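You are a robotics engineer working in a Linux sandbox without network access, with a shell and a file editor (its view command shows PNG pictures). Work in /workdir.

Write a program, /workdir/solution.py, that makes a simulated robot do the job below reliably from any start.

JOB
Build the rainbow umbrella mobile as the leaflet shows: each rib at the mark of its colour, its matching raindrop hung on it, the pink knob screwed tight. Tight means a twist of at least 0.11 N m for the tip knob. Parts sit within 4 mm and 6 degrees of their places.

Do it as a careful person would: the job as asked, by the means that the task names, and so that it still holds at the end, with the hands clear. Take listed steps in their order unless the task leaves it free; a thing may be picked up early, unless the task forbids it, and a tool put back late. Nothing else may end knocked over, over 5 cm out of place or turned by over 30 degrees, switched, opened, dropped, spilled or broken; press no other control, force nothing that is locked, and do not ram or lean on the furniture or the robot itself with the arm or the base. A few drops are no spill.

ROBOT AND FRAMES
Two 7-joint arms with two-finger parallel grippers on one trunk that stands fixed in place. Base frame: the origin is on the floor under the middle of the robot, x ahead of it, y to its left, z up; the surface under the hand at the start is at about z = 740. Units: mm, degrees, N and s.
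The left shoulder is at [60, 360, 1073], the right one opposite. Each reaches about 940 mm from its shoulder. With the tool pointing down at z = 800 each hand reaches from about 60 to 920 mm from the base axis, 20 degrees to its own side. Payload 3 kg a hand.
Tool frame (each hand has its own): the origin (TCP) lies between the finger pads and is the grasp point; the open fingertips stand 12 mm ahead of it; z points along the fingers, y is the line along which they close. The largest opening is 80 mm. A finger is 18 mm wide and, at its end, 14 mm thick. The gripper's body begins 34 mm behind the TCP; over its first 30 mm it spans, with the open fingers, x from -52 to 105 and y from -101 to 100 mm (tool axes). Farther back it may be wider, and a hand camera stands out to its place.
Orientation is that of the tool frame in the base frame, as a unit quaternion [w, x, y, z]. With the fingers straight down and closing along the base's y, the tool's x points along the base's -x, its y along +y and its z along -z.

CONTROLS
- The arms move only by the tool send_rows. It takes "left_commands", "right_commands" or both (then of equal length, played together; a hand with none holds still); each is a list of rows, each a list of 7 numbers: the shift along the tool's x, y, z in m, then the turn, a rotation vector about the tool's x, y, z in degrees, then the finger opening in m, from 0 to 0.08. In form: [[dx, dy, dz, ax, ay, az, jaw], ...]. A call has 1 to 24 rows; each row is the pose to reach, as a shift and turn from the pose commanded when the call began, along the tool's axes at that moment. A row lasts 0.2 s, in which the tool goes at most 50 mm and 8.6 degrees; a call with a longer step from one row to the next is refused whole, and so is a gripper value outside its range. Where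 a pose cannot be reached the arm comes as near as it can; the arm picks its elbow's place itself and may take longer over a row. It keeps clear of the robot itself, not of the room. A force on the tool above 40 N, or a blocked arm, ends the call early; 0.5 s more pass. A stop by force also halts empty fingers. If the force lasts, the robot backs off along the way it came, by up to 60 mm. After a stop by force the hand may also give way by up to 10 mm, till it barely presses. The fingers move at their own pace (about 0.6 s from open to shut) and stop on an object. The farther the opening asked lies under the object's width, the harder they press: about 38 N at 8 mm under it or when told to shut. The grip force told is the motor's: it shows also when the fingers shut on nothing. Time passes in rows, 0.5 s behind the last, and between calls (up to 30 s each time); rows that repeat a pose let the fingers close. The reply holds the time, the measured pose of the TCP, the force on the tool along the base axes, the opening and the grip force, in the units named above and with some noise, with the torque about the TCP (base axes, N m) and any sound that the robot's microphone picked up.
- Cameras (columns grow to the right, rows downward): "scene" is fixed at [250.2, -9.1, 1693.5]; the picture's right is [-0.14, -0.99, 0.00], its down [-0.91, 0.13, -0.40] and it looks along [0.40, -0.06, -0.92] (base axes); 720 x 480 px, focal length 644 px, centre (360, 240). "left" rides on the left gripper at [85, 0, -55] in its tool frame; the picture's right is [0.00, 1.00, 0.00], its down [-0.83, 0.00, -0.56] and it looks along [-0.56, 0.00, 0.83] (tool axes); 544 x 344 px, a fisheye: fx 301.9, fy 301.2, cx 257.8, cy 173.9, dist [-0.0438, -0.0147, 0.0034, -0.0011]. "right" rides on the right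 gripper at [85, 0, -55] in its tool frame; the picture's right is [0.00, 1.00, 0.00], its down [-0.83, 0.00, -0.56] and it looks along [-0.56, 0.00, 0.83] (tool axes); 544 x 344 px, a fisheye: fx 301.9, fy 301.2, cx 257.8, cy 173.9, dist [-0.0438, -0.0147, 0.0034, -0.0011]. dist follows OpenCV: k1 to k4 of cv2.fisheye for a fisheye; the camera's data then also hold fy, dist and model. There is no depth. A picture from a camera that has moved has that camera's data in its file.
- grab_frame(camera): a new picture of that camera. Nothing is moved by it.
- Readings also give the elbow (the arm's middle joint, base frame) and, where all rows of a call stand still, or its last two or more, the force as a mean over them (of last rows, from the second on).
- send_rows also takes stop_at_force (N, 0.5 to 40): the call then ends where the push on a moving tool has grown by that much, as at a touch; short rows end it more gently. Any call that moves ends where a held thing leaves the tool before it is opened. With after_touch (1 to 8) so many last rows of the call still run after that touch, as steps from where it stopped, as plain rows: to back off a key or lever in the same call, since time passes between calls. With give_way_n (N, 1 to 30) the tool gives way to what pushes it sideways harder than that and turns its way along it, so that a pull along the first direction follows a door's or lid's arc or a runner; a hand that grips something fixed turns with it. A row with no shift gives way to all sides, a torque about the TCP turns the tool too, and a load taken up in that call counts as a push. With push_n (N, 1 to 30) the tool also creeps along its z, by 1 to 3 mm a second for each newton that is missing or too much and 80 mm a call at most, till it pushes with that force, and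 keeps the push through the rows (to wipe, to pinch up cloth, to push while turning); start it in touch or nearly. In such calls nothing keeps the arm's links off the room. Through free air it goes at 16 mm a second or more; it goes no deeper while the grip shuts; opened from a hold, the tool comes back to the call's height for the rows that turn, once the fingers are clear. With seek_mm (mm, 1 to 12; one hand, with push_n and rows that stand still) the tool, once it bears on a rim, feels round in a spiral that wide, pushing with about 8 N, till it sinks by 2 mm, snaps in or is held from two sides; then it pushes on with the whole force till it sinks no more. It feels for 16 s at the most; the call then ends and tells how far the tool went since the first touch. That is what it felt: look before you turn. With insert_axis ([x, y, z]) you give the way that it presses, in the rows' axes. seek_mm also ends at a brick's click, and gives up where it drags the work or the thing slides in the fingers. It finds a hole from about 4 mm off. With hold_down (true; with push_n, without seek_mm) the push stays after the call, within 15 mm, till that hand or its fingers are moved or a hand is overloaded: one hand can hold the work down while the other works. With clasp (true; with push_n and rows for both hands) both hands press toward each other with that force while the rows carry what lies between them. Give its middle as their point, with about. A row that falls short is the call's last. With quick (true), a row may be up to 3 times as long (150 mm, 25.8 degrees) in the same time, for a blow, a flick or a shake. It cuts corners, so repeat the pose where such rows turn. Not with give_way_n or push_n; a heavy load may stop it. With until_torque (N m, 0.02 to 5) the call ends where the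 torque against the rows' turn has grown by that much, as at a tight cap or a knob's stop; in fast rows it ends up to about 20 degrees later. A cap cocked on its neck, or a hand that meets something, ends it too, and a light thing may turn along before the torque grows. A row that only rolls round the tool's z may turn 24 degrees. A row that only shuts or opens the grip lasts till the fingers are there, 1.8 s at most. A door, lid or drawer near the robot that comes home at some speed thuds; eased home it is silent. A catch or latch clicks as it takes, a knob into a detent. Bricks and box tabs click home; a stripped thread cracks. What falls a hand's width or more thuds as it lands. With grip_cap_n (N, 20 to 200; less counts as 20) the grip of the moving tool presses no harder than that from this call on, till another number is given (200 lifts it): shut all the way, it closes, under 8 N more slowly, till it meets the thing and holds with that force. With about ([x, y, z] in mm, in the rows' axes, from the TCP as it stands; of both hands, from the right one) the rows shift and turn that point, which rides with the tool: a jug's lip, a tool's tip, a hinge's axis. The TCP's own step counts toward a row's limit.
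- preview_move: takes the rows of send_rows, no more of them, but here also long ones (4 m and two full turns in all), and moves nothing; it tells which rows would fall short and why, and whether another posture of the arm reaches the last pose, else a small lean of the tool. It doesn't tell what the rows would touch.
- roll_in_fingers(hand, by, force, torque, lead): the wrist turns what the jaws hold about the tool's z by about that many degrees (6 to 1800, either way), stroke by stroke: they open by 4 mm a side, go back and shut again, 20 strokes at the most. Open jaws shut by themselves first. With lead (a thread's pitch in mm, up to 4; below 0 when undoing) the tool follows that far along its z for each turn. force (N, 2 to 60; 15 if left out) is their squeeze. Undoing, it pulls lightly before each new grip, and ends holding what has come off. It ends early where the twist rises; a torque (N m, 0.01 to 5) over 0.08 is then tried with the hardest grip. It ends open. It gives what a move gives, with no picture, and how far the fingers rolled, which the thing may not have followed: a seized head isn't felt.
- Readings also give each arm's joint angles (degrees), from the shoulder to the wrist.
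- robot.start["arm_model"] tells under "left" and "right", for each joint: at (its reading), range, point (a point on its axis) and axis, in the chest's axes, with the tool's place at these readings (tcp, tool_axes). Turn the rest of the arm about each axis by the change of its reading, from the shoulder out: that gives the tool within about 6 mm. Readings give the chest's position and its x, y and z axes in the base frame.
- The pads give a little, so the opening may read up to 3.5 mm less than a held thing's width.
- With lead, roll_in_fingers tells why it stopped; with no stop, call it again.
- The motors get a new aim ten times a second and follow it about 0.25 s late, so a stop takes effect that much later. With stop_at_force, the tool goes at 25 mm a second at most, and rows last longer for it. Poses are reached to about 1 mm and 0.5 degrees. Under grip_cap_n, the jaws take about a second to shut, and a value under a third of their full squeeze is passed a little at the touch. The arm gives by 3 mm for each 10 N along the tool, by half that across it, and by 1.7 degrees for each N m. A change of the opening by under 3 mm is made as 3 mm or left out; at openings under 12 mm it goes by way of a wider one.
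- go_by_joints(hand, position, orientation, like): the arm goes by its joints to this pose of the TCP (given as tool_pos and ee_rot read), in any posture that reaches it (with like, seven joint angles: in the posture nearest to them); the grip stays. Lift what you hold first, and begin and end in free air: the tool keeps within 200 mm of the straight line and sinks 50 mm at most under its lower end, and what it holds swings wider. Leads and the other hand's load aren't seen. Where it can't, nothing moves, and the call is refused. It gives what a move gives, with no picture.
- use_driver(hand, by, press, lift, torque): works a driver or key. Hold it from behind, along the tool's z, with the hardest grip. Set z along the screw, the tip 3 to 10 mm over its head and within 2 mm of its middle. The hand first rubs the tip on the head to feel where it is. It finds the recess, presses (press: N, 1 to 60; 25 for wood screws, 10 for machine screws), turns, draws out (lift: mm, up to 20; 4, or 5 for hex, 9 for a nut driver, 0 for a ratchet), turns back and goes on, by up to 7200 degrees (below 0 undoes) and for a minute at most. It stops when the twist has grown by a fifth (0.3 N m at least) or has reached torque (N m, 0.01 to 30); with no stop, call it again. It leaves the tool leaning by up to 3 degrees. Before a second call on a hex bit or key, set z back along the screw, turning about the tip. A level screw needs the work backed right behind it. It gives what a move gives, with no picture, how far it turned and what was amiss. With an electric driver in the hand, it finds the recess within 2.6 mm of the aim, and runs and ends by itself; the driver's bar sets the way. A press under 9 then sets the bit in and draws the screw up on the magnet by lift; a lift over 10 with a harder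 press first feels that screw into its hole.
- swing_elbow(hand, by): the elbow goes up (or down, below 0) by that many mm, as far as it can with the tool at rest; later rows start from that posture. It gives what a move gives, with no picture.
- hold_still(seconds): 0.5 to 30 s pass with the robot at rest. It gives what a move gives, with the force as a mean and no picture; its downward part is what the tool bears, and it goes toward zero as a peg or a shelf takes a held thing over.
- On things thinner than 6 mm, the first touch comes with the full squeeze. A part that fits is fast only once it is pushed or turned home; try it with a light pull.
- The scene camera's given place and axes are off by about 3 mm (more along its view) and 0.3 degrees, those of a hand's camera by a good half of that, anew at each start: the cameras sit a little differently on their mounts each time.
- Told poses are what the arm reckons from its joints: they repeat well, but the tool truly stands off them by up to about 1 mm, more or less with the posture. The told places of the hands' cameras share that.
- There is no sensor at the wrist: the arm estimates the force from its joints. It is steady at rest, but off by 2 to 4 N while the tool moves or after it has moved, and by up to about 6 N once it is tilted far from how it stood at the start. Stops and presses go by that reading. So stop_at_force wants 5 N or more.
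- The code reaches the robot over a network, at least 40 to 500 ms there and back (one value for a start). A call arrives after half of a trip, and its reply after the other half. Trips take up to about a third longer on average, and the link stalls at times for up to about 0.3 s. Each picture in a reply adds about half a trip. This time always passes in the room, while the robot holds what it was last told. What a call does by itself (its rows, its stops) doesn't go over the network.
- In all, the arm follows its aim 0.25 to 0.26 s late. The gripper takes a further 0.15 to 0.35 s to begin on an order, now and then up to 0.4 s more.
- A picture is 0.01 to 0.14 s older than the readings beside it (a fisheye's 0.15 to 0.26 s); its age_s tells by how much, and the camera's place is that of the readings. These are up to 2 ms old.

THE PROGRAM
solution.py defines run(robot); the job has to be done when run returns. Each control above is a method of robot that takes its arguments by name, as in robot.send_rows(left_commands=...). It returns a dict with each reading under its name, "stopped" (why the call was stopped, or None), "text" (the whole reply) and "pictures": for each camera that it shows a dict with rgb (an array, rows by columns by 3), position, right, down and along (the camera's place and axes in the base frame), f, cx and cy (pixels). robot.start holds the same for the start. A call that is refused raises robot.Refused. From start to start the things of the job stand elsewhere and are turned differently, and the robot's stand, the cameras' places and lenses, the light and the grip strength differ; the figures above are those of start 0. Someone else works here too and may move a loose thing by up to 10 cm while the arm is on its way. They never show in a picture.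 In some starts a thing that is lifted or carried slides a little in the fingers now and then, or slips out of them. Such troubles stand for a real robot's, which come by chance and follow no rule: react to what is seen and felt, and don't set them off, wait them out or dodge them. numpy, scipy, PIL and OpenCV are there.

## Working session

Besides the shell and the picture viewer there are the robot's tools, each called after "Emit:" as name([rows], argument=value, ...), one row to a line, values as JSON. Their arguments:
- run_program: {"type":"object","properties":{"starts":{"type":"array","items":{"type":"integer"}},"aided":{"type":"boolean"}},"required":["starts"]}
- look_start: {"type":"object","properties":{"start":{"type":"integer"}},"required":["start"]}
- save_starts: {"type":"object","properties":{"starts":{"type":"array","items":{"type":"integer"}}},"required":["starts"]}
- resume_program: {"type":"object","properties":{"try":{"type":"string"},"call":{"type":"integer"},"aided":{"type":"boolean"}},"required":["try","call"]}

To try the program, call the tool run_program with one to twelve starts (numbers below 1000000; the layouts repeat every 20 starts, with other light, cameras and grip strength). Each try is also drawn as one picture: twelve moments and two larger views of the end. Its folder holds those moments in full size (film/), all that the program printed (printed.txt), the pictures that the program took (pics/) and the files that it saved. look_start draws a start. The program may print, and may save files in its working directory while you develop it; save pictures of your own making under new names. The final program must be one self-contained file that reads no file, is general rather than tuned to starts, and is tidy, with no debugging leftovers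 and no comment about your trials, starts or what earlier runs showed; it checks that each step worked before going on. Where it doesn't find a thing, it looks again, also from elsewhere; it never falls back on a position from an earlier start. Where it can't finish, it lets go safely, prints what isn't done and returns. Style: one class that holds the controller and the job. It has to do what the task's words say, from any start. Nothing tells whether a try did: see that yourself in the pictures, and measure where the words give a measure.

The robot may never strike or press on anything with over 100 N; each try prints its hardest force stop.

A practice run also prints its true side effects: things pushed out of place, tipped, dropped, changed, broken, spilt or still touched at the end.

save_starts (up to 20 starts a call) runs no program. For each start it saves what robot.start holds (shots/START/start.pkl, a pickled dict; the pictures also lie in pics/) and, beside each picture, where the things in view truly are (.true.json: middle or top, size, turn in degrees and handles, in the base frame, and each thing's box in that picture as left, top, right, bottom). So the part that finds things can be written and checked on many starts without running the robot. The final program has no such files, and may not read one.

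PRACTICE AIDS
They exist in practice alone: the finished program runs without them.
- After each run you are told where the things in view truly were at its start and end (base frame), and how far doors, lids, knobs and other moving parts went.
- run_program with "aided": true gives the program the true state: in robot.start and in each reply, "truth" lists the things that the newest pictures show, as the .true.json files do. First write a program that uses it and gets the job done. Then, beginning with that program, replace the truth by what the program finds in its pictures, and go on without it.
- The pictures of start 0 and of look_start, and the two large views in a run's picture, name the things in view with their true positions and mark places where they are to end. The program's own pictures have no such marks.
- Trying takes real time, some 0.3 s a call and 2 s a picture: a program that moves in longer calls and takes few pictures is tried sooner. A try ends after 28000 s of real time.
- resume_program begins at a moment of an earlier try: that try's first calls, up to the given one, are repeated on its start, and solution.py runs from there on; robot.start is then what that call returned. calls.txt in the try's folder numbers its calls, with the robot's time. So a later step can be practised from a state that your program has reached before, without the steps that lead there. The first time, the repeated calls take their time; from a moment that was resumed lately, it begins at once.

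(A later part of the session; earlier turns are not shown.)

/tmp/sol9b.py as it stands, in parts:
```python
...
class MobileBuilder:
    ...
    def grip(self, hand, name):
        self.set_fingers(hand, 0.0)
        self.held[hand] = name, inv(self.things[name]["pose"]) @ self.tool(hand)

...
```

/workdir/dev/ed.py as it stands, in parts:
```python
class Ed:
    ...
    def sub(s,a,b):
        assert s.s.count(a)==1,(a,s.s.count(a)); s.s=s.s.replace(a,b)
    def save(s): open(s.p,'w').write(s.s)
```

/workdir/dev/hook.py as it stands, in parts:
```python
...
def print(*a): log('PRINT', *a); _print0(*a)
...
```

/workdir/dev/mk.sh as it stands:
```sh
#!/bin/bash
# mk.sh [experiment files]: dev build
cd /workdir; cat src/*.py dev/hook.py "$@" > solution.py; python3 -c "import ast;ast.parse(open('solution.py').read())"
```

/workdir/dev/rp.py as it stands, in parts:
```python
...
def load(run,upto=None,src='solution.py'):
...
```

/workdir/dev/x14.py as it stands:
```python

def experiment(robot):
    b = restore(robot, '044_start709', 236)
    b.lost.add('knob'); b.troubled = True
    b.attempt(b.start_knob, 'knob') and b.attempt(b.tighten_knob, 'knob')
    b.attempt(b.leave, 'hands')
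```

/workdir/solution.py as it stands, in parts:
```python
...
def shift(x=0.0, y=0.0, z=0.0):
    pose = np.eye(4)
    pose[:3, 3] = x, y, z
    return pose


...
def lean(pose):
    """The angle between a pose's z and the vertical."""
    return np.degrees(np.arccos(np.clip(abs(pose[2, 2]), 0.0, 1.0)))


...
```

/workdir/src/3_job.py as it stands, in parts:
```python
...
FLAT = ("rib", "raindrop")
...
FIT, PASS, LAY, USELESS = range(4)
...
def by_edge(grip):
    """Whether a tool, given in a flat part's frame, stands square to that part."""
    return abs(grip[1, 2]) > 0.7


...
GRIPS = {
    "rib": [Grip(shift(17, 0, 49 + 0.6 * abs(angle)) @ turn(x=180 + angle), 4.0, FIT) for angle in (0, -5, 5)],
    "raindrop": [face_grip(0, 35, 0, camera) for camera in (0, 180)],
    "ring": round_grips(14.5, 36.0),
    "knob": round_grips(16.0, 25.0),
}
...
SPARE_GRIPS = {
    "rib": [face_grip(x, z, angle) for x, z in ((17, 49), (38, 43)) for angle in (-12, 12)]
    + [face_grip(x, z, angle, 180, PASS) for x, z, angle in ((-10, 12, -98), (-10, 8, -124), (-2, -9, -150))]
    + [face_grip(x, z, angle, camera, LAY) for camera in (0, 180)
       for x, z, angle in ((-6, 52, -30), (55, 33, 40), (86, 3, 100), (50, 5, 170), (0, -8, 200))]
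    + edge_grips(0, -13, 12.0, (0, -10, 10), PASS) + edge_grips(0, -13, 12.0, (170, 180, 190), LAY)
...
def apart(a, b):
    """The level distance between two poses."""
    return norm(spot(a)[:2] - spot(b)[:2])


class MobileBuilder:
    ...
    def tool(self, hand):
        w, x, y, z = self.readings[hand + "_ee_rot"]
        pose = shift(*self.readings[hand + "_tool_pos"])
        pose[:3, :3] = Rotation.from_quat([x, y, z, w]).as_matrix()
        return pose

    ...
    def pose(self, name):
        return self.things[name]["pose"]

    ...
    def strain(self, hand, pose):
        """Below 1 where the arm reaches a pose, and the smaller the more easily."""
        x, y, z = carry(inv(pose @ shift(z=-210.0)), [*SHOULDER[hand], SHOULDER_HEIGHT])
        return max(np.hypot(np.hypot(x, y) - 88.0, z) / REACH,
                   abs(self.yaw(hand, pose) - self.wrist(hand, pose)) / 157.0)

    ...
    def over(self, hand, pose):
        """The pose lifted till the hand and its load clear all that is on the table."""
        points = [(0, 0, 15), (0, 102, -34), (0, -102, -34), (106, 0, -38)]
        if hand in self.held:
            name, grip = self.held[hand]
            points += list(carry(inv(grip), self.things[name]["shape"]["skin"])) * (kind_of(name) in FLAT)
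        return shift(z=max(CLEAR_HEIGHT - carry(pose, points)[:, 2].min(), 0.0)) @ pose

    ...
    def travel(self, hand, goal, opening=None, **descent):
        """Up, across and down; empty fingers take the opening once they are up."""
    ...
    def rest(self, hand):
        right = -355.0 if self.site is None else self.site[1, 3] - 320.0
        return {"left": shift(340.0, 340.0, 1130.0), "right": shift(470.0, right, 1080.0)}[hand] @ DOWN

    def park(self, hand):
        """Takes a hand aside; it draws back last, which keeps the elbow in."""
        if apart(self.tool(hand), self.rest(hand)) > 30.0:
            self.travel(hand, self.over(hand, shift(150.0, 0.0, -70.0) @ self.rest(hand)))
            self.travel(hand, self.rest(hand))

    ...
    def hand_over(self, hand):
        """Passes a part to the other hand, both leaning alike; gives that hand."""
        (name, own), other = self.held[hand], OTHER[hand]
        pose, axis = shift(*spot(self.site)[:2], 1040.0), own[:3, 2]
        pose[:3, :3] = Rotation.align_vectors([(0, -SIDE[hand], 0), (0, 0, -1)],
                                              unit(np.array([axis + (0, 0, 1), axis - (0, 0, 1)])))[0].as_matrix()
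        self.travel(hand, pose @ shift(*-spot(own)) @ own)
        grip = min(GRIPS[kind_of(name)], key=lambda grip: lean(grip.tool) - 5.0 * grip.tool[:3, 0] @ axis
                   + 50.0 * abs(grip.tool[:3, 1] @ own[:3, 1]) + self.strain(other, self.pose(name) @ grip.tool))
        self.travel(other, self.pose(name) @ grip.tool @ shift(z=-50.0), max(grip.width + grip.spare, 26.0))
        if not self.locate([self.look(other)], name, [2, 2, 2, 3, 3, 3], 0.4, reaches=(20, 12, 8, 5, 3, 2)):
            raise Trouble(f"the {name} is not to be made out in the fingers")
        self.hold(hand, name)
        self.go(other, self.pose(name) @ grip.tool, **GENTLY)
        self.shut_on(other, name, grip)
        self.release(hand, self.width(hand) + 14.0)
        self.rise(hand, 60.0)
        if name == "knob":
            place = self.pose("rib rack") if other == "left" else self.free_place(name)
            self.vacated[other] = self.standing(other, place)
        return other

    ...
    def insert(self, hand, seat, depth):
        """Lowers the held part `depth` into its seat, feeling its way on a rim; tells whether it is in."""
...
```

Emit:
resume_program(try="044_start709", call=236)

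```text
start 709: the program ran to its end; ended at 1031 s after 198 calls; force stops 0; side effects: none; picture: runs/052_start709/film.png
truly, at the start (base frame, mm): mobile stand middle [647.0, -72.0, 824.0], turned 136.0 degrees; umbrella rib middle [545.0, 183.0, 779.0], turned 90.0 degrees; raindrop pendant middle [650.0, -287.0, 784.0], turned -90.0 degrees; umbrella rib middle [650.0, 183.0, 779.0], turned 90.0 degrees; raindrop pendant middle [714.0, -287.0, 784.0], turned -90.0 degrees; umbrella rib middle [755.0, 183.0, 779.0], turned 90.0 degrees; raindrop pendant middle [554.0, -223.0, 784.0], turned -90.0 degrees; umbrella rib middle [615.0, 183.0, 779.0], turned 90.0 degrees; raindrop pendant middle [618.0, -223.0, 784.0], turned -90.0 degrees; umbrella rib middle [720.0, 183.0, 779.0], turned 90.0 degrees; raindrop pendant middle [682.0, -223.0, 784.0], turned -90.0 degrees; umbrella rib middle [580.0, 183.0, 779.0], turned 90.0 degrees; raindrop pendant middle [746.0, -223.0, 784.0], turned -90.0 degrees; umbrella rib middle [685.0, 183.0, 779.0], turned 90.0 degrees; raindrop pendant middle [586.0, -287.0, 784.0], turned -90.0 degrees; crown ring middle [797.0, 49.0, 746.0], turned -55.0 degrees
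truly, at the end (base frame, mm): mobile stand middle [560.0, -44.0, 824.0], turned -2.0 degrees; umbrella rib middle [535.0, 12.0, 850.0], turned 114.0 degrees; raindrop pendant middle [650.0, -287.0, 784.0], turned -90.0 degrees; umbrella rib middle [500.0, -29.0, 850.0], turned 166.0 degrees; raindrop pendant middle [714.0, -287.0, 784.0], turned -90.0 degrees; umbrella rib middle [511.0, -82.0, 850.0], turned -143.0 degrees; raindrop pendant middle [554.0, -223.0, 784.0], turned -90.0 degrees; umbrella rib middle [559.0, -106.0, 850.0], turned -92.0 degrees; raindrop pendant middle [618.0, -223.0, 784.0], turned -90.0 degrees; umbrella rib middle [608.0, -85.0, 850.0], turned -40.0 degrees; raindrop pendant middle [682.0, -223.0, 784.0], turned -90.0 degrees; umbrella rib middle [621.0, -33.0, 850.0], turned 11.0 degrees; raindrop pendant middle [746.0, -223.0, 784.0], turned -90.0 degrees; umbrella rib middle [589.0, 11.0, 850.0], turned 63.0 degrees; raindrop pendant middle [586.0, -287.0, 784.0], turned -90.0 degrees; crown ring middle [560.0, -44.0, 892.0], turned 39.0 degrees
knob: the stand was in the way of the knob
knob: the knob has slipped out
knob: the right hand did not get where it should
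knob: the stand has slipped out
```

```bash
cd /workdir; grep -v "^   fit\|hardest press\|head pan[^|]*$" runs/052_start709/log.txt | sed "s/{'hand.*like': \[[^]]*\]}//; s/{'stop_at_force': \([0-9]*\).0}/f\1/; s/stopped in row [0-9]* ([a-z]* hand): //; s/ M [-0-9.]* / /; s/  */ /g" | cut -c1-150
```

```text
===== start_knob knob
#1 send r 18 p [526.6 -11. 965.2] F [ 0.4 0.3 -0.3] w 79.9 t 484.8 
#2 picture right
#3 send r 12 p [530.6 -62. 965.1] F [1.1 2.4 0.9] w 79.9 t 488.0 
#4 picture right
#5 send r 12 p [580.9 -67.4 965.4] F [-0.2 1.6 0.5] w 79.9 t 491.3 
#6 picture right
#7 send r 12 p [596.2 -20.1 964.5] F [ 0.3 1.1 -0.1] w 79.9 t 494.5 
#8 picture right
#9 send r 4 p [560.3 -34.6 962. ] F [ 1.7 -0.2 0.4] w 18.8 t 502.7 
#10 picture right
#11 send r 12 f8 p [560. -35.6 912.9] F [0.4 0.5 2.6] w 18.8 t 506.2 
#12 send r 2 p [559.7 -35.2 912.9] F [-0.4 1.9 2.5] w 5.3 t 507.6 
#13 send r 4 p [560.3 -35.9 916. ] F [ 0.5 0.4 -8.7] w 5.3 t 509.0 
#14 send r 16 f10 p [632.4 -62.8 921.5] F [-1. 1.1 -8.4] w 5.3 t 512.9 
#15 send r 15 f10 p [695.6 -86.6 923. ] F [ 0. 2.2 -9.1] w 5.3 t 516.5 
#16 send r 5 p [696.3 -86.4 915.4] F [ 0.2 1.2 -6.7] w 5.3 t 518.1 
#17 send r 2 p [695.7 -86.2 916.4] F [-0.2 1.4 0.5] w 29.4 t 519.6 
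#18 send r 7 p [695.6 -86.5 976.2] F [ 0.2 1.7 -1.1] w 29.4 t 521.6 
#19 picture right
PRINT knob: the stand was in the way of the knob
#20 send r 13 p [ 656. -226.2 993.5] F [1.3 2.2 1.4] w 29.4 t 525.2 
#21 send r 13 p [ 619.1 -356. 1009.8] F [ 0.9 1.7 -0.1] w 29.4 t 528.5 
#22 go_b r 0 p [ 619.1 -356. 1009.8] F [-0.6 0.4 -0.3] w 29.4 t 530.1 
#23 send r 6 p [ 469.6 -356.4 1079.6] F [0.8 0. 0. ] w 29.4 t 531.9 
#24 send l 14 p [ 480.7 169.2 1040.4] F [-0.2 0.5 -0.9] w 79.9 t 535.3 
#25 send l 13 p [600.4 24. 964.2] F [-0.6 0.1 -0.5] w 79.9 t 538.6 
#26 picture left
#27 send l 12 p [584.5 71.9 965. ] F [-0.9 -0.3 -1.5] w 79.9 t 541.8 
#28 go_b l 0 p [584. 71.4 965.3] F [ 0.3 0.2 -2.5] w 79.9 t 543.3 
#29 picture left
#30 send l 12 p [534.6 65.5 965. ] F [ 1.2 -0.6 -0.2] w 79.9 t 546.6 
#31 picture left
#32 send l 12 p [531.3 14.3 964.8] F [-0.5 1.6 -0.1] w 79.9 t 549.8 
#33 picture left
#34 send l 10 p [ 489.3 340.8 1059. ] F [ 0.9 -0.5 -0.2] w 79.9 t 554.9 
#35 go_b l 0 p [ 489.3 340.8 1058.9] F [ 1.3 -0.1 0.3] w 79.9 t 556.4 
#36 send l 6 p [ 339.9 339.7 1130.2] F [ 0.2 -0.9 -0.7] w 79.9 t 558.2 
#37 send r 12 p [568. 43.2 960.3] F [-0.7 -0.1 0.6] w 39.3 t 561.2 
#38 go_b r 0 p [567.9 43.3 960. ] F [0.2 0.8 1.1] w 39.3 t 562.4 
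#39 send r 17 f8 p [567.6 42.8 878.2] F [0.5 1.6 1.9] w 39.3 t 566.4 
#40 send r 16 f8 p [567.2 42.5 807.3] F [1.1 0.7 2.9] w 39.3 t 570.2 
#41 picture right
#42 send r 13 f8 p [565.8 42.8 756.7] F [0.7 0.8 2. ] w 39.3 t 573.7 
#43 send r 2 p [565.8 42.8 756.7] F [1. 0.3 1.9] w 25.4 t 575.2 
#44 send r 7 p [565.9 43.2 881.8] F [1. 1.6 1.1] w 0.0 t 576.6 STOP the held thing left the tool; the commanded pose is now the
PRINT knob: the knob has slipped out
#45 send r 2 p [565.8 43.2 881.7] F [0.8 1.7 0.7] w 7.9 t 578.0 
#46 send r 6 p [565.3 43.5 911.3] F [ 0.9 1. -0.7] w 7.9 t 579.9 
#47 send r 7 p [565.4 43. 960.3] F [0. 0. 0.3] w 7.9 t 581.9 
#48 send r 12 p [ 620. -357. 1010.3] F [0.4 2.1 0.3] w 7.9 t 585.0 
#49 send r 6 p [ 469.6 -356.1 1079.9] F [1.5 1. 0.3] w 7.9 t 586.8 
#50 send l 14 p [ 481.6 166.5 1040.4] F [-0.7 0.3 1. ] w 79.9 t 590.2 
#51 send l 13 p [601.7 19.8 965.1] F [-0.3 0.2 -0.4] w 79.9 t 593.5 
#52 picture left
#53 send l 12 p [585.9 68.7 965.2] F [-0.4 -2. 0.3] w 79.9 t 596.7 
#54 go_b l 0 p [586.2 68.9 965.4] F [-0.3 -0.9 -0.8] w 79.9 t 598.2 
#55 picture left
#56 send l 12 p [534.7 61.7 964.8] F [ 0.6 0.8 -0.9] w 79.9 t 601.5 
#57 picture left
#58 send l 12 p [532.2 10.8 964.8] F [-0.1 1. -0.7] w 79.9 t 604.8 
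#59 picture left
#60 send l 16 p [569.4 41.9 959.8] F [-0.9 -1.2 -0.1] w 38.6 t 611.1 
#61 send l 17 f8 p [568.9 41.9 878.7] F [ 0. -0.9 1.5] w 38.6 t 615.1 
#62 send l 16 f8 p [569. 41.8 806.7] F [-0.4 -0.6 0.9] w 38.6 t 619.0 
#63 picture left
#64 send l 12 f8 p [569.3 41.3 757.3] F [-0.4 -1.9 1.3] w 38.6 t 622.2 
#65 send l 2 p [568.1 41.6 757.3] F [ 0. -2.2 0.9] w 25.4 t 623.7 
#66 send l 7 p [568.6 42.1 960.6] F [ 0.5 -0.3 -0.5] w 25.4 t 625.9 
#67 send l 12 p [ 559.9 -35.9 1039.8] F [-1.7 -3.5 -2.1] w 25.4 t 628.9 
#68 go_b l 0 p [ 559.8 -36. 1039.8] F [-1.9 -4. -1.9] w 25.4 t 630.0 
#69 send r 16 p [ 517.4 -218.6 1072. ] F [ 1.1 -1.7 3.8] w 38.9 t 633.8 
#70 send r 16 p [ 517.4 -218.4 1071.1] F [-0.3 1.2 2.5] w 38.9 t 635.0 STOP the arm was blocked (forearm on something outside); the com
 text: the right forearm leant on something, up to 27 N
PRINT knob: the right hand did not get where it should
#71 send l 12 p [568.1 41.7 959.8] F [ 0.5 -1.4 0.5] w 25.4 t 638.1 
 text: the right forearm leant on something, up to 8 N
#72 send l 15 f8 p [567.4 41.2 887.5] F [-0.7 -1.1 1.1] w 25.4 t 641.7 
 text: the right forearm leant on something, up to 6 N
#73 send l 14 f8 p [567.2 41.7 817.9] F [-0.6 -0.3 1.2] w 25.4 t 645.2 
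 text: the right forearm leant on something, up to 6 N
#74 send l 14 f8 p [567.5 41.2 757.2] F [ 0.3 -0.5 3.4] w 25.4 t 648.6 
 text: the right forearm leant on something, up to 6 N
#75 send l 2 p [567.7 41.3 756.1] F [ 0.9 -0.8 0.9] w 39.3 t 650.0 
 text: the right forearm leant on something, up to 5 N
#76 go_b r 0 p [ 517.5 -218.4 1071.1] F [ 1.4 -0.5 3.4] w 38.9 t 652.1 
 text: the right forearm leant on something, up to 7 N
#77 send r 18 p [ 620.3 -355.8 1009.9] F [0.2 1.1 1.6] w 38.9 t 656.4 
#78 send r 6 p [ 469.5 -356.5 1080.7] F [0.5 1.7 0.7] w 38.9 t 658.2 
#79 send l 7 p [567.6 40.8 960.3] F [-0.1 -1. -0.2] w 39.3 t 660.3 
#80 send l 4 p [566.5 51.7 959.7] F [-0.3 -1. -0.6] w 39.3 t 661.7 
#81 send l 17 f8 p [566. 51.6 878. ] F [ 0.2 -0.8 0.9] w 39.3 t 665.8 
#82 send l 16 f8 p [564.7 51.7 805.9] F [-0.6 -0.8 1. ] w 39.3 t 669.6 
#83 picture left
#84 send l 12 f8 p [567.7 42.1 757.4] F [ 0. -1.5 -0.6] w 39.3 t 672.9 
#85 send l 2 p [567.7 42.2 757.3] F [ 0.1 -1.3 -0.6] w 25.4 t 674.3 
#86 send l 7 p [568.1 42.4 960.3] F [ 0.1 -1.8 -1. ] w 25.4 t 676.3 
#87 send l 11 p [ 559.3 -36.1 1039.4] F [-2.4 -3.1 -2.3] w 25.4 t 679.2 
#88 send r 11 p [ 560.1 -92. 1058.9] F [ 0.6 -3.7 3.8] w 38.9 t 682.0 
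#89 picture right
#90 send r 12 f8 p [ 558.3 -46.2 1041. ] F [-0.3 -1.8 4. ] w 38.9 t 685.3 
#91 send r 2 p [ 559.3 -46.4 1040.4] F [ 0. -1.6 4.6] w 25.1 t 686.8 
#92 send l 2 p [ 558.9 -36.3 1040. ] F [-2.5 -3.8 -2.2] w 39.3 t 688.2 
#93 send l 7 p [ 559. 19.2 1063. ] F [-1.9 -5.6 -1.8] w 39.3 t 690.2 
#94 send r 11 p [ 619.8 -356.7 1010.4] F [0.2 1.9 1.9] w 25.1 t 693.3 
#95 go_b r 0 p [ 619.4 -356.5 1010.4] F [0.9 1.5 0.6] w 25.1 t 694.7 
#96 send r 6 p [ 470.5 -356.5 1080.3] F [0.7 1.5 1.1] w 25.1 t 696.5 
#97 send l 11 p [696.9 -85.9 961.7] F [-0.3 0.7 0.5] w 19.1 t 699.4 
#98 picture left
#99 send l 12 f8 p [695.2 -87.4 913.5] F [ 0.4 -0.6 2. ] w 19.1 t 702.8 
#100 send l 2 p [695.5 -87.4 913.7] F [ 1.6 -1. 2. ] w 5.3 t 704.2 
#101 send l 4 p [695.6 -87.4 917. ] F [ 0.6 -1. -8.9] w 5.3 t 705.7 
#102 send l 16 f10 p [625.2 -61.5 922.2] F [ 1.7 -1. -9.2] w 5.3 t 709.5 
#103 send l 16 f10 p [585.9 -47.4 926.9] F [ 0.4 -1.3 0.4] w 0.0 t 712.2 STOP the held thing left the tool; the commanded pose is now the
PRINT knob: the stand has slipped out
#104 send l 2 p [585.9 -47.4 926.5] F [ 0.5 -1.2 0.4] w 7.9 t 713.6 
#105 send l 6 p [585.5 -47.2 956.3] F [ 0.3 -1.4 -2.9] w 7.9 t 715.5 
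#106 send l 3 p [585.4 -47.3 959.9] F [-0.1 -0.8 -2.7] w 7.9 t 716.7 
#107 send r 14 p [ 591.6 -379.6 960.1] F [0.4 1. 0.4] w 25.1 t 720.2 
#108 send r 15 f8 p [ 591.7 -378.6 887.9] F [0.9 0.7 3.7] w 25.1 t 723.8 
#109 send r 14 f8 p [ 591.7 -378.1 818. ] F [1.5 1.2 0.9] w 25.1 t 727.2 
#110 send r 14 f8 p [ 592.1 -378.5 757.3] F [0.2 1.1 2.2] w 25.1 t 730.7 STOP the force on the tool changed by as much as was asked; the
#111 send r 2 p [ 592.1 -378.6 757.3] F [0. 0.9 2. ] w 38.9 t 732.1 
#112 send l 14 p [ 490.5 340.3 1059.9] F [ 0.3 -0.8 0.1] w 7.9 t 735.9 
#113 go_b l 0 p [ 490.4 340.6 1060. ] F [1. 0. 1.8] w 7.9 t 737.4 
#114 send l 6 p [ 339.8 339.5 1129.8] F [ 1. -1.3 -1. ] w 7.9 t 739.3 
#115 send r 7 p [ 592.1 -378.7 959.8] F [0. 1.8 0. ] w 38.9 t 741.3 
#116 send r 6 p [ 591.6 -380.2 806.3] F [-0.3 1.4 1.6] w 38.9 t 743.2 
#117 picture right
#118 send r 13 f8 p [ 593.3 -379.8 756. ] F [1.2 0.8 1.1] w 38.9 t 746.6 
#119 send r 2 p [ 593.3 -379.8 756. ] F [0.9 0.9 1.2] w 25.1 t 748.1 
#120 send r 7 p [ 592.5 -379.8 960.2] F [ 0. 0.5 -0.2] w 25.1 t 750.1 
#121 send r 13 p [ 619.9 -356.5 1009.7] F [ 0.7 1.1 -0.5] w 25.1 t 753.3 
#122 send r 6 p [ 470.5 -356.1 1080.6] F [ 1.2 1.7 -0.1] w 25.1 t 755.2 
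#123 send l 14 p [ 486.9 129.3 1043.6] F [ 0. -0.5 -0.1] w 79.9 t 758.6 
#124 send l 14 p [622.3 -65.2 964.5] F [ 0.3 -1.2 0.6] w 79.9 t 762.1 
#125 picture left
#126 send l 12 p [611.2 -15.5 965. ] F [ 0.5 -1.6 -0.7] w 79.9 t 765.3 
#127 picture left
#128 send l 12 p [559.1 -17.4 964.7] F [ 1.1 -0.5 -0.4] w 79.9 t 768.6 
#129 go_b l 0 p [559.3 -16.9 964.4] F [-0.7 -0.7 -0.8] w 79.9 t 770.0 
#130 picture left
#131 send l 12 p [551.8 -69.1 965.9] F [0.4 0.7 0.1] w 79.9 t 773.2 
#132 picture left
#133 send l 3 p [586.3 -45.9 961.3] F [-0.2 -1.3 0.3] w 18.8 t 779.2 
#134 picture left
#135 send l 12 f8 p [585.1 -46. 912.2] F [ 0.4 -1.4 1.8] w 18.8 t 782.6 
#136 send l 2 p [585.1 -46.1 912.4] F [ 0.5 -1.5 2. ] w 5.3 t 784.0 
#137 send l 4 p [585.5 -46. 916.7] F [ 0.2 -1.2 -8.8] w 5.3 t 785.5 
#138 send l 8 f10 p [559. -36.7 922.1] F [ 0.8 -2.3 -9.3] w 5.3 t 787.7 
#139 send l 5 p [559.5 -36.7 914.2] F [-0.2 -1.8 -8.1] w 5.3 t 789.4 
#140 send l 2 p [559.4 -36.8 914.4] F [-0.1 -1.7 -0.3] w 29.4 t 791.0 
#141 send l 7 p [559. -36.1 974.8] F [ 1.2 -0.9 -1.1] w 29.4 t 793.0 
#142 picture left
#143 send l 11 p [ 488.3 340.3 1059.1] F [ 0.7 -0.3 -0.3] w 29.4 t 796.2 
#144 go_b l 0 p [ 488.5 340.4 1059.1] F [0.6 0.2 0.3] w 29.4 t 797.7 
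#145 send l 6 p [ 339.3 339.8 1129.6] F [ 1.9 -1. -1. ] w 29.4 t 799.7 
#146 send r 14 p [561. -37.4 960.2] F [0.3 1. 0.6] w 25.1 t 803.1 
#147 picture right
#148 send r 3 p [559.2 -37. 947.5] F [1.3 0.8 1.1] w 25.1 t 804.7 
#149 picture right
#150 send r 6 f8 p [561.5 -38.1 927.9] F [0.9 0.9 2.8] w 25.1 t 806.9 
#151 send r 3 p [560.3 -37.5 927.7] F [1.1 0.6 1.7] w 25.1 t 808.2 
#152 send r 3 p [561.1 -38.7 928.1] F [0.9 1.7 0.8] w 25.1 t 809.4 
#153 send r 11 f7 p [559.7 -37.4 919.8] F [-0.1 0.8 4.8] w 25.1 t 812.3 
#154 send r 12 {'push_n': 4.0} p [560.3 -37. 919.5] F [0.8 2.9 1.8] w 25.1 t 815.3 
#155 send r 7 f10 p [559.9 -38.3 921.7] F [ 1.3 -0.3 -9.1] w 25.1 t 817.4 
#156 send r 7 p [560.3 -37.7 919.7] F [-0.3 1.4 -0.2] w 25.1 t 819.4 
#157 roll r 0 {'hand': 'right', 'by': 360, 'force': 15.0, 'lead': 1.2} p [561.6 -38.1 918.9] F [0.6 1.8 1.5] w 38.9 t 847.8 
 text: fingers rolled: 360.0 | strokes: 4
#158 send r 2 p [561.6 -38.1 918.9] F [0.6 1.8 1.5] w 41.9 t 848.8 
#159 send r 6 p [560.7 -38. 963.3] F [ 0.2 1. -0.7] w 41.9 t 850.6 
#160 send r 10 p [561. -37.8 963.6] F [-0.5 1.5 -0.3] w 41.9 t 853.3 
#161 send r 5 p [560.1 -38.9 960. ] F [0.8 1. 2.1] w 41.9 t 854.9 
#162 picture right
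===== tighten_knob knob
#163 send r 3 p [563. -37.3 961. ] F [0.7 0.6 1. ] w 41.9 t 856.5 
#164 send r 12 f8 p [562.9 -38.2 915.9] F [1.1 1.5 2.1] w 41.9 t 859.6 
#165 roll r 0 {'hand': 'right', 'by': 720, 'force': 15.0, 'torque': 0.22, 'lead': 1.2} p [562.2 -40. 913.4] F [0.9 0.1 0.4] w 38.9 t 900.8 
 text: fingers rolled: 720.0 | strokes: 5
#166 send r 2 p [562.2 -40. 913.4] F [0.8 0.1 0.5] w 41.9 t 902.3 
#167 send r 6 p [562. -40.6 958.1] F [ 0.6 2.2 -0.7] w 41.9 t 904.1 
#168 send r 17 p [562.2 -40.3 958.8] F [0.5 1.2 1.2] w 41.9 t 908.2 
#169 send r 5 p [562.8 -38.2 960. ] F [-0.1 1.3 0.6] w 41.9 t 909.8 
#170 picture right
#171 send r 3 p [562.7 -40.5 960.4] F [0.7 1.2 1.5] w 41.9 t 911.5 
#172 send r 11 f8 p [563.6 -40.2 916.2] F [0.7 0.7 1.5] w 41.9 t 914.4 
#173 roll r 0 {'hand': 'right', 'by': 720, 'force': 15.0, 'torque': 0.22, 'lead': 1.2} p [562.8 -41.5 914.1] F [1.4 0.3 1.3] w 38.9 t 955.8 
 text: fingers rolled: 720.0 | strokes: 5
#174 send r 2 p [562.8 -41.5 914.2] F [1.2 0.3 1.2] w 41.9 t 956.8 
#175 send r 6 p [562.7 -41.8 959.3] F [ 0.6 0.1 -0.1] w 41.9 t 958.6 
#176 send r 17 p [562.5 -41.9 959.6] F [0.6 1.3 1.2] w 41.9 t 962.7 
#177 send r 5 p [563.3 -40. 959.8] F [1. 0.7 1.6] w 41.9 t 964.3 
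#178 picture right
#179 send r 3 p [564. -42.4 961.6] F [0.3 3. 1.7] w 41.9 t 966.0 
#180 send r 12 f8 p [564.2 -42.4 915.3] F [ 0.9 -0.1 2.1] w 41.9 t 969.0 
#181 roll r 0 {'hand': 'right', 'by': 720, 'force': 15.0, 'torque': 0.22, 'lead': 1.2} p [560.5 -45.2 914. ] F [0.5 0.4 1.4] w 39.6 t 996.9 STOP the t
 text: fingers rolled: 297.0 | strokes: 4
#182 send r 2 p [560.5 -45.1 914. ] F [0.4 0.4 1.5] w 42.6 t 998.5 
#183 send r 6 p [560.5 -44.4 959.1] F [0.8 0.3 0.4] w 42.6 t 1000.3 
#184 send r 13 p [560.1 -44.6 959.4] F [-0.1 0.7 2. ] w 42.6 t 1003.6 
#185 send r 4 p [564.5 -42. 959.9] F [0.8 0.4 1.1] w 42.6 t 1005.0 
#186 picture right
#187 send r 5 p [560.9 -44.8 959.5] F [1.5 0. 1.3] w 42.6 t 1008.6 
#188 send r 12 f8 p [561.1 -43.9 914.5] F [1.4 1.6 2.5] w 42.6 t 1011.7 
#189 send r 2 p [559.9 -43.4 914.3] F [-1.3 -0.4 1.4] w 24.8 t 1013.6 
#190 send r 9 p [561. -44. 914.2] F [0.9 1. 1. ] w 24.8 t 1016.0 
#191 send r 2 p [561. -44. 914.2] F [1. 1.1 1. ] w 41.6 t 1017.3 
#192 send r 6 p [560.7 -43.7 959.3] F [0.3 1.4 0.2] w 41.6 t 1019.1 
#193 send r 9 p [561.1 -43.8 959.6] F [-0.8 0.4 0.7] w 41.6 t 1021.5 
#194 send r 3 p [560.6 -43.8 959.6] F [-0.4 0.9 1.4] w 41.6 t 1022.8 
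#195 picture right
===== leave hands
#196 send r 11 p [ 619.6 -356.7 1011.5] F [0. 2.2 1.9] w 41.6 t 1027.6 
#197 go_b r 0 p [ 619.3 -356.8 1011.9] F [1.1 0.8 0.4] w 41.6 t 1029.2 
#198 send r 6 p [ 470.2 -356.9 1079.3] F [1.1 2.2 0.1] w 41.6 t 1031.0 
```

View /workdir/runs/052_start709/film.png

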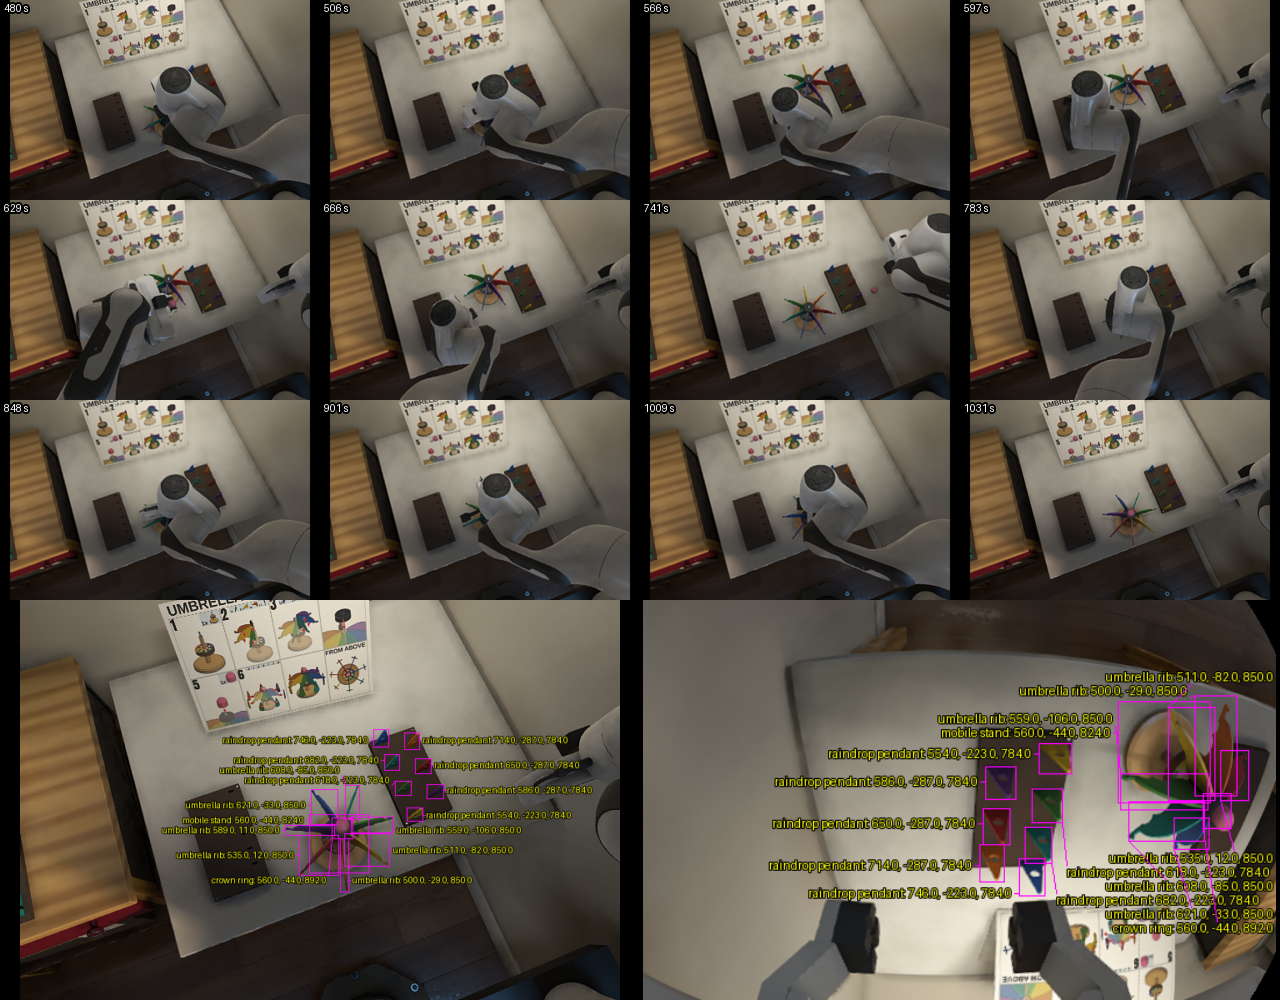

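```bash
cd /workdir; cat dev/elb.py; python3 - <<'EOF'
import pickle, numpy as np
from scipy.spatial.transform import Rotation as R
np.set_printoptions(suppress=True,precision=2,linewidth=200)
rec=pickle.load(open('runs/052_start709/rec.pkl','rb'))
for n in (49,66,67,68,69,70,76,77,78,87,88,90,93,94,95,96):
    r=rec[n][2]
    for h in ('left','right'):
        if h+'_elbow' in r and (h+'_commands' in rec[n][1] or rec[n][1].get('hand')==h):
            w,x,y,z=r[h+'_ee_rot']; M=R.from_quat([x,y,z,w]).as_matrix()
            print(n,h,np.array(r[h+'_tool_pos']),'elb',np.array(r[h+'_elbow']),'q',np.array(r[h+'_joint angles']),'x',M[:,0],'z',M[:,2])
EOF
```

```text
import pickle,sys,glob,numpy as np
for run in sorted(sum((glob.glob('runs/'+a+'*') for a in sys.argv[1:]),[])):
    try: rec=pickle.load(open(run+'/rec.pkl','rb'))
    except Exception: continue
    out=''
    for h,s in (('right',-1),('left',1)):
        E=[(s*r[2][h+'_elbow'][1],k,r[2][h+'_elbow'],r[2][h+'_joint angles'][:3],r[2][h+'_tool_pos']) for k,r in enumerate(rec) if h+'_elbow' in r[2] and k]
        m=max(E,key=lambda e:(e[0],-e[1])); out+=f' | {h[0]} #{m[1]} e{np.round(m[2]).astype(int)} j{np.round(m[3]).astype(int)} p{np.round(m[4]).astype(int)}'
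    print(run[5:],out)
49 right [ 469.6 -356.1 1079.9] elb [   5.  -391.  1393.1] q [ 13.7 -25.1 -12.1 142.5  -6.   62.2   5.3] x [-1. -0. -0.] z [ 0. -0. -1.]
66 left [568.6  42.1 960.6] elb [ 200.   271.8 1355.1] q [ 32.7  15.8  -0.8 115.    0.7  48.8 -44.6] x [-0.24  0.97 -0.01] z [ 0.01 -0.01 -1.  ]
67 left [ 559.9  -35.9 1039.8] elb [ 190.   304.  1366.9] q [  14.    11.4   16.   120.1   82.5   48.1 -121.4] x [ 0.    0.47 -0.88] z [ 0.   -0.88 -0.47]
68 left [ 559.8  -36.  1039.8] elb [ 186.1  296.1 1367.1] q [  23.9   11.     5.4  120.    83.9   49.7 -121.5] x [-0.    0.47 -0.88] z [ 0.01 -0.88 -0.47]
69 right [ 517.4 -218.6 1072. ] elb [  75.  -406.9 1395.9] q [ 42.6 -16.  -33.1 137.2  28.2  54.  -99.7] x [ 0.06 -0.85 -0.52] z [-0.    0.53 -0.85]
70 right [ 517.4 -218.4 1071.1] elb [  79.9 -433.1 1391. ] q [ 54.9 -19.1 -44.6 137.7  22.7  51.9 -95.6] x [ 0.06 -0.85 -0.52] z [-0.    0.53 -0.85]
76 right [ 517.5 -218.4 1071.1] elb [  70.  -364.2 1399.1] q [  12.   -13.    -4.2  136.3   36.7   58.  -105.7] x [ 0.06 -0.85 -0.52] z [-0.    0.52 -0.85]
77 right [ 620.3 -355.8 1009.9] elb [ 174.1 -357.  1378.9] q [  4.1   5.8  -3.8 120.7   0.6  53.3  -0.1] x [-1. -0. -0.] z [ 0.  0. -1.]
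78 right [ 469.5 -356.5 1080.7] elb [   3.  -367.9 1394. ] q [  3.8 -24.7  -3.1 142.6  -1.4  61.8   1.6] x [-1. -0. -0.] z [ 0.  0. -1.]
87 left [ 559.3  -36.1 1039.4] elb [ 192.8  300.9 1365.1] q [  18.5   11.9    9.8  120.5   88.8   53.1 -126.6] x [ 0.    0.39 -0.92] z [-0.   -0.92 -0.39]
88 right [ 560.1  -92.  1058.9] elb [ 155.9 -335.  1384.1] q [ 22.    3.1  -9.1 128.7  80.3  65.4 -36.3] x [-1.    0.01  0.01] z [ 0.    0.92 -0.4 ]
90 right [ 558.3  -46.2 1041. ] elb [ 170.8 -319.  1376.9] q [ 24.5   6.6  -6.1 127.2  85.7  61.8 -38.7] x [-1.    0.01  0.  ] z [ 0.    0.92 -0.39]
93 left [ 559.    19.2 1063. ] elb [ 168.1  321.  1378.9] q [  14.8    6.     7.1  124.8   84.7   58.6 -125. ] x [ 0.    0.39 -0.92] z [ 0.   -0.92 -0.39]
94 right [ 619.8 -356.7 1010.4] elb [ 173.9 -350.  1378.9] q [ 17.2   6.1 -17.1 120.6   1.9  53.7  -0.7] x [-1.  0.  0.] z [-0. -0. -1.]
95 right [ 619.4 -356.5 1010.4] elb [ 173.9 -356.7 1379. ] q [  5.4   5.8  -5.1 120.7   0.4  53.7   0.3] x [-1.  0.  0.] z [-0. -0. -1.]
96 right [ 470.5 -356.5 1080.3] elb [   4.8 -361.2 1394.9] q [  0.9 -24.3  -0.3 142.3  -0.3  62.1   1. ] x [-1.  0.  0.] z [-0. -0. -1.]
```

```bash
cd /workdir; cat > /tmp/e.py <<'EOF'
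import sys; sys.path.insert(0,'dev')
from ed import Ed
e=Ed('src/3_job.py')
e.sub('''lean(grip.tool) - 5.0 * grip.tool[:3, 0] @ axis
''','''lean(grip.tool) - 4.0 * (grip.tool[:3, 0] @ axis > 0.3)
''')
e.sub('''                   + 50.0 * abs(grip.tool[:3, 1] @ own[:3, 1]) + self.strain(other, self.pose(name) @ grip.tool))
''','''                   + 50.0 * abs(grip.tool[:3, 1] @ own[:3, 1]) + self.strain(other, self.pose(name) @ grip.tool))
        self.travel(other, self.ready(other))
''')
e.sub('''    def park(self, hand):
        """Takes a hand aside; it draws back last, which keeps the elbow in."""
        if apart(self.tool(hand), self.rest(hand)) > 30.0:
            self.travel(hand, self.over(hand, shift(150.0, 0.0, -70.0) @ self.rest(hand)))
''','''    def ready(self, hand):
        """A pose before the hand's rest, where the wrist can turn without the elbow swinging out."""
        return self.over(hand, shift(150.0, 0.0, -70.0) @ self.rest(hand))

    def park(self, hand):
        if apart(self.tool(hand), self.rest(hand)) > 30.0:
            self.travel(hand, self.ready(hand))
''')
e.save()
EOF
python3 /tmp/e.py; dev/mk.sh dev/x14.py; python3 - <<'EOF'
import sys; sys.path.insert(0,'/workdir')
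import numpy as np
from solution import *
for k in FLAT:
    for g in SPARE_GRIPS[k]:
        if g.use==PASS: print(k, by_edge(g.tool), [round(h.tool[:3,0]@g.tool[:3,2],2) for h in GRIPS[k]], [round(abs(h.tool[:3,1]@g.tool[:3,1]),2) for h in GRIPS[k]])
EOF
```

```text
rib False [np.float64(0.99), np.float64(0.99), np.float64(0.99)] [np.float64(1.0), np.float64(1.0), np.float64(1.0)]
rib False [np.float64(0.83), np.float64(0.83), np.float64(0.83)] [np.float64(1.0), np.float64(1.0), np.float64(1.0)]
rib False [np.float64(0.5), np.float64(0.5), np.float64(0.5)] [np.float64(1.0), np.float64(1.0), np.float64(1.0)]
rib True [np.float64(0.0), np.float64(0.0), np.float64(0.0)] [np.float64(0.0), np.float64(0.0), np.float64(0.0)]
rib True [np.float64(0.0), np.float64(0.0), np.float64(0.0)] [np.float64(0.0), np.float64(0.0), np.float64(0.0)]
rib True [np.float64(0.0), np.float64(0.0), np.float64(0.0)] [np.float64(0.0), np.float64(0.02), np.float64(0.02)]
rib True [np.float64(0.0), np.float64(0.0), np.float64(0.0)] [np.float64(0.0), np.float64(0.02), np.float64(0.02)]
rib True [np.float64(0.0), np.float64(0.0), np.float64(0.0)] [np.float64(0.0), np.float64(0.02), np.float64(0.02)]
rib True [np.float64(0.0), np.float64(0.0), np.float64(0.0)] [np.float64(0.0), np.float64(0.02), np.float64(0.02)]
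raindrop False [np.float64(0.5), np.float64(-0.5)] [np.float64(1.0), np.float64(1.0)]
raindrop False [np.float64(0.83), np.float64(-0.83)] [np.float64(1.0), np.float64(1.0)]
raindrop False [np.float64(0.99), np.float64(-0.99)] [np.float64(1.0), np.float64(1.0)]
raindrop False [np.float64(-0.99), np.float64(0.99)] [np.float64(1.0), np.float64(1.0)]
raindrop False [np.float64(-0.83), np.float64(0.83)] [np.float64(1.0), np.float64(1.0)]
raindrop False [np.float64(-0.5), np.float64(0.5)] [np.float64(1.0), np.float64(1.0)]
raindrop True [np.float64(0.0), np.float64(-0.0)] [np.float64(0.0), np.float64(0.0)]
raindrop True [np.float64(0.0), np.float64(-0.0)] [np.float64(0.0), np.float64(0.0)]
raindrop True [np.float64(0.0), np.float64(-0.0)] [np.float64(0.0), np.float64(0.0)]
raindrop True [np.float64(0.0), np.float64(-0.0)] [np.float64(0.0), np.float64(0.0)]
raindrop True [np.float64(0.0), np.float64(-0.0)] [np.float64(0.0), np.float64(0.0)]
raindrop True [np.float64(0.0), np.float64(-0.0)] [np.float64(0.0), np.float64(0.0)]
raindrop True [np.float64(0.0), np.float64(-0.0)] [np.float64(0.0), np.float64(0.0)]
raindrop True [np.float64(0.0), np.float64(0.0)] [np.float64(0.0), np.float64(0.0)]
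raindrop True [np.float64(0.0), np.float64(-0.0)] [np.float64(0.0), np.float64(0.0)]
raindrop True [np.float64(0.0), np.float64(-0.0)] [np.float64(0.0), np.float64(0.0)]
```

```bash
cd /workdir; dev/mk.sh dev/x9.py
```

```text
(no output)
```

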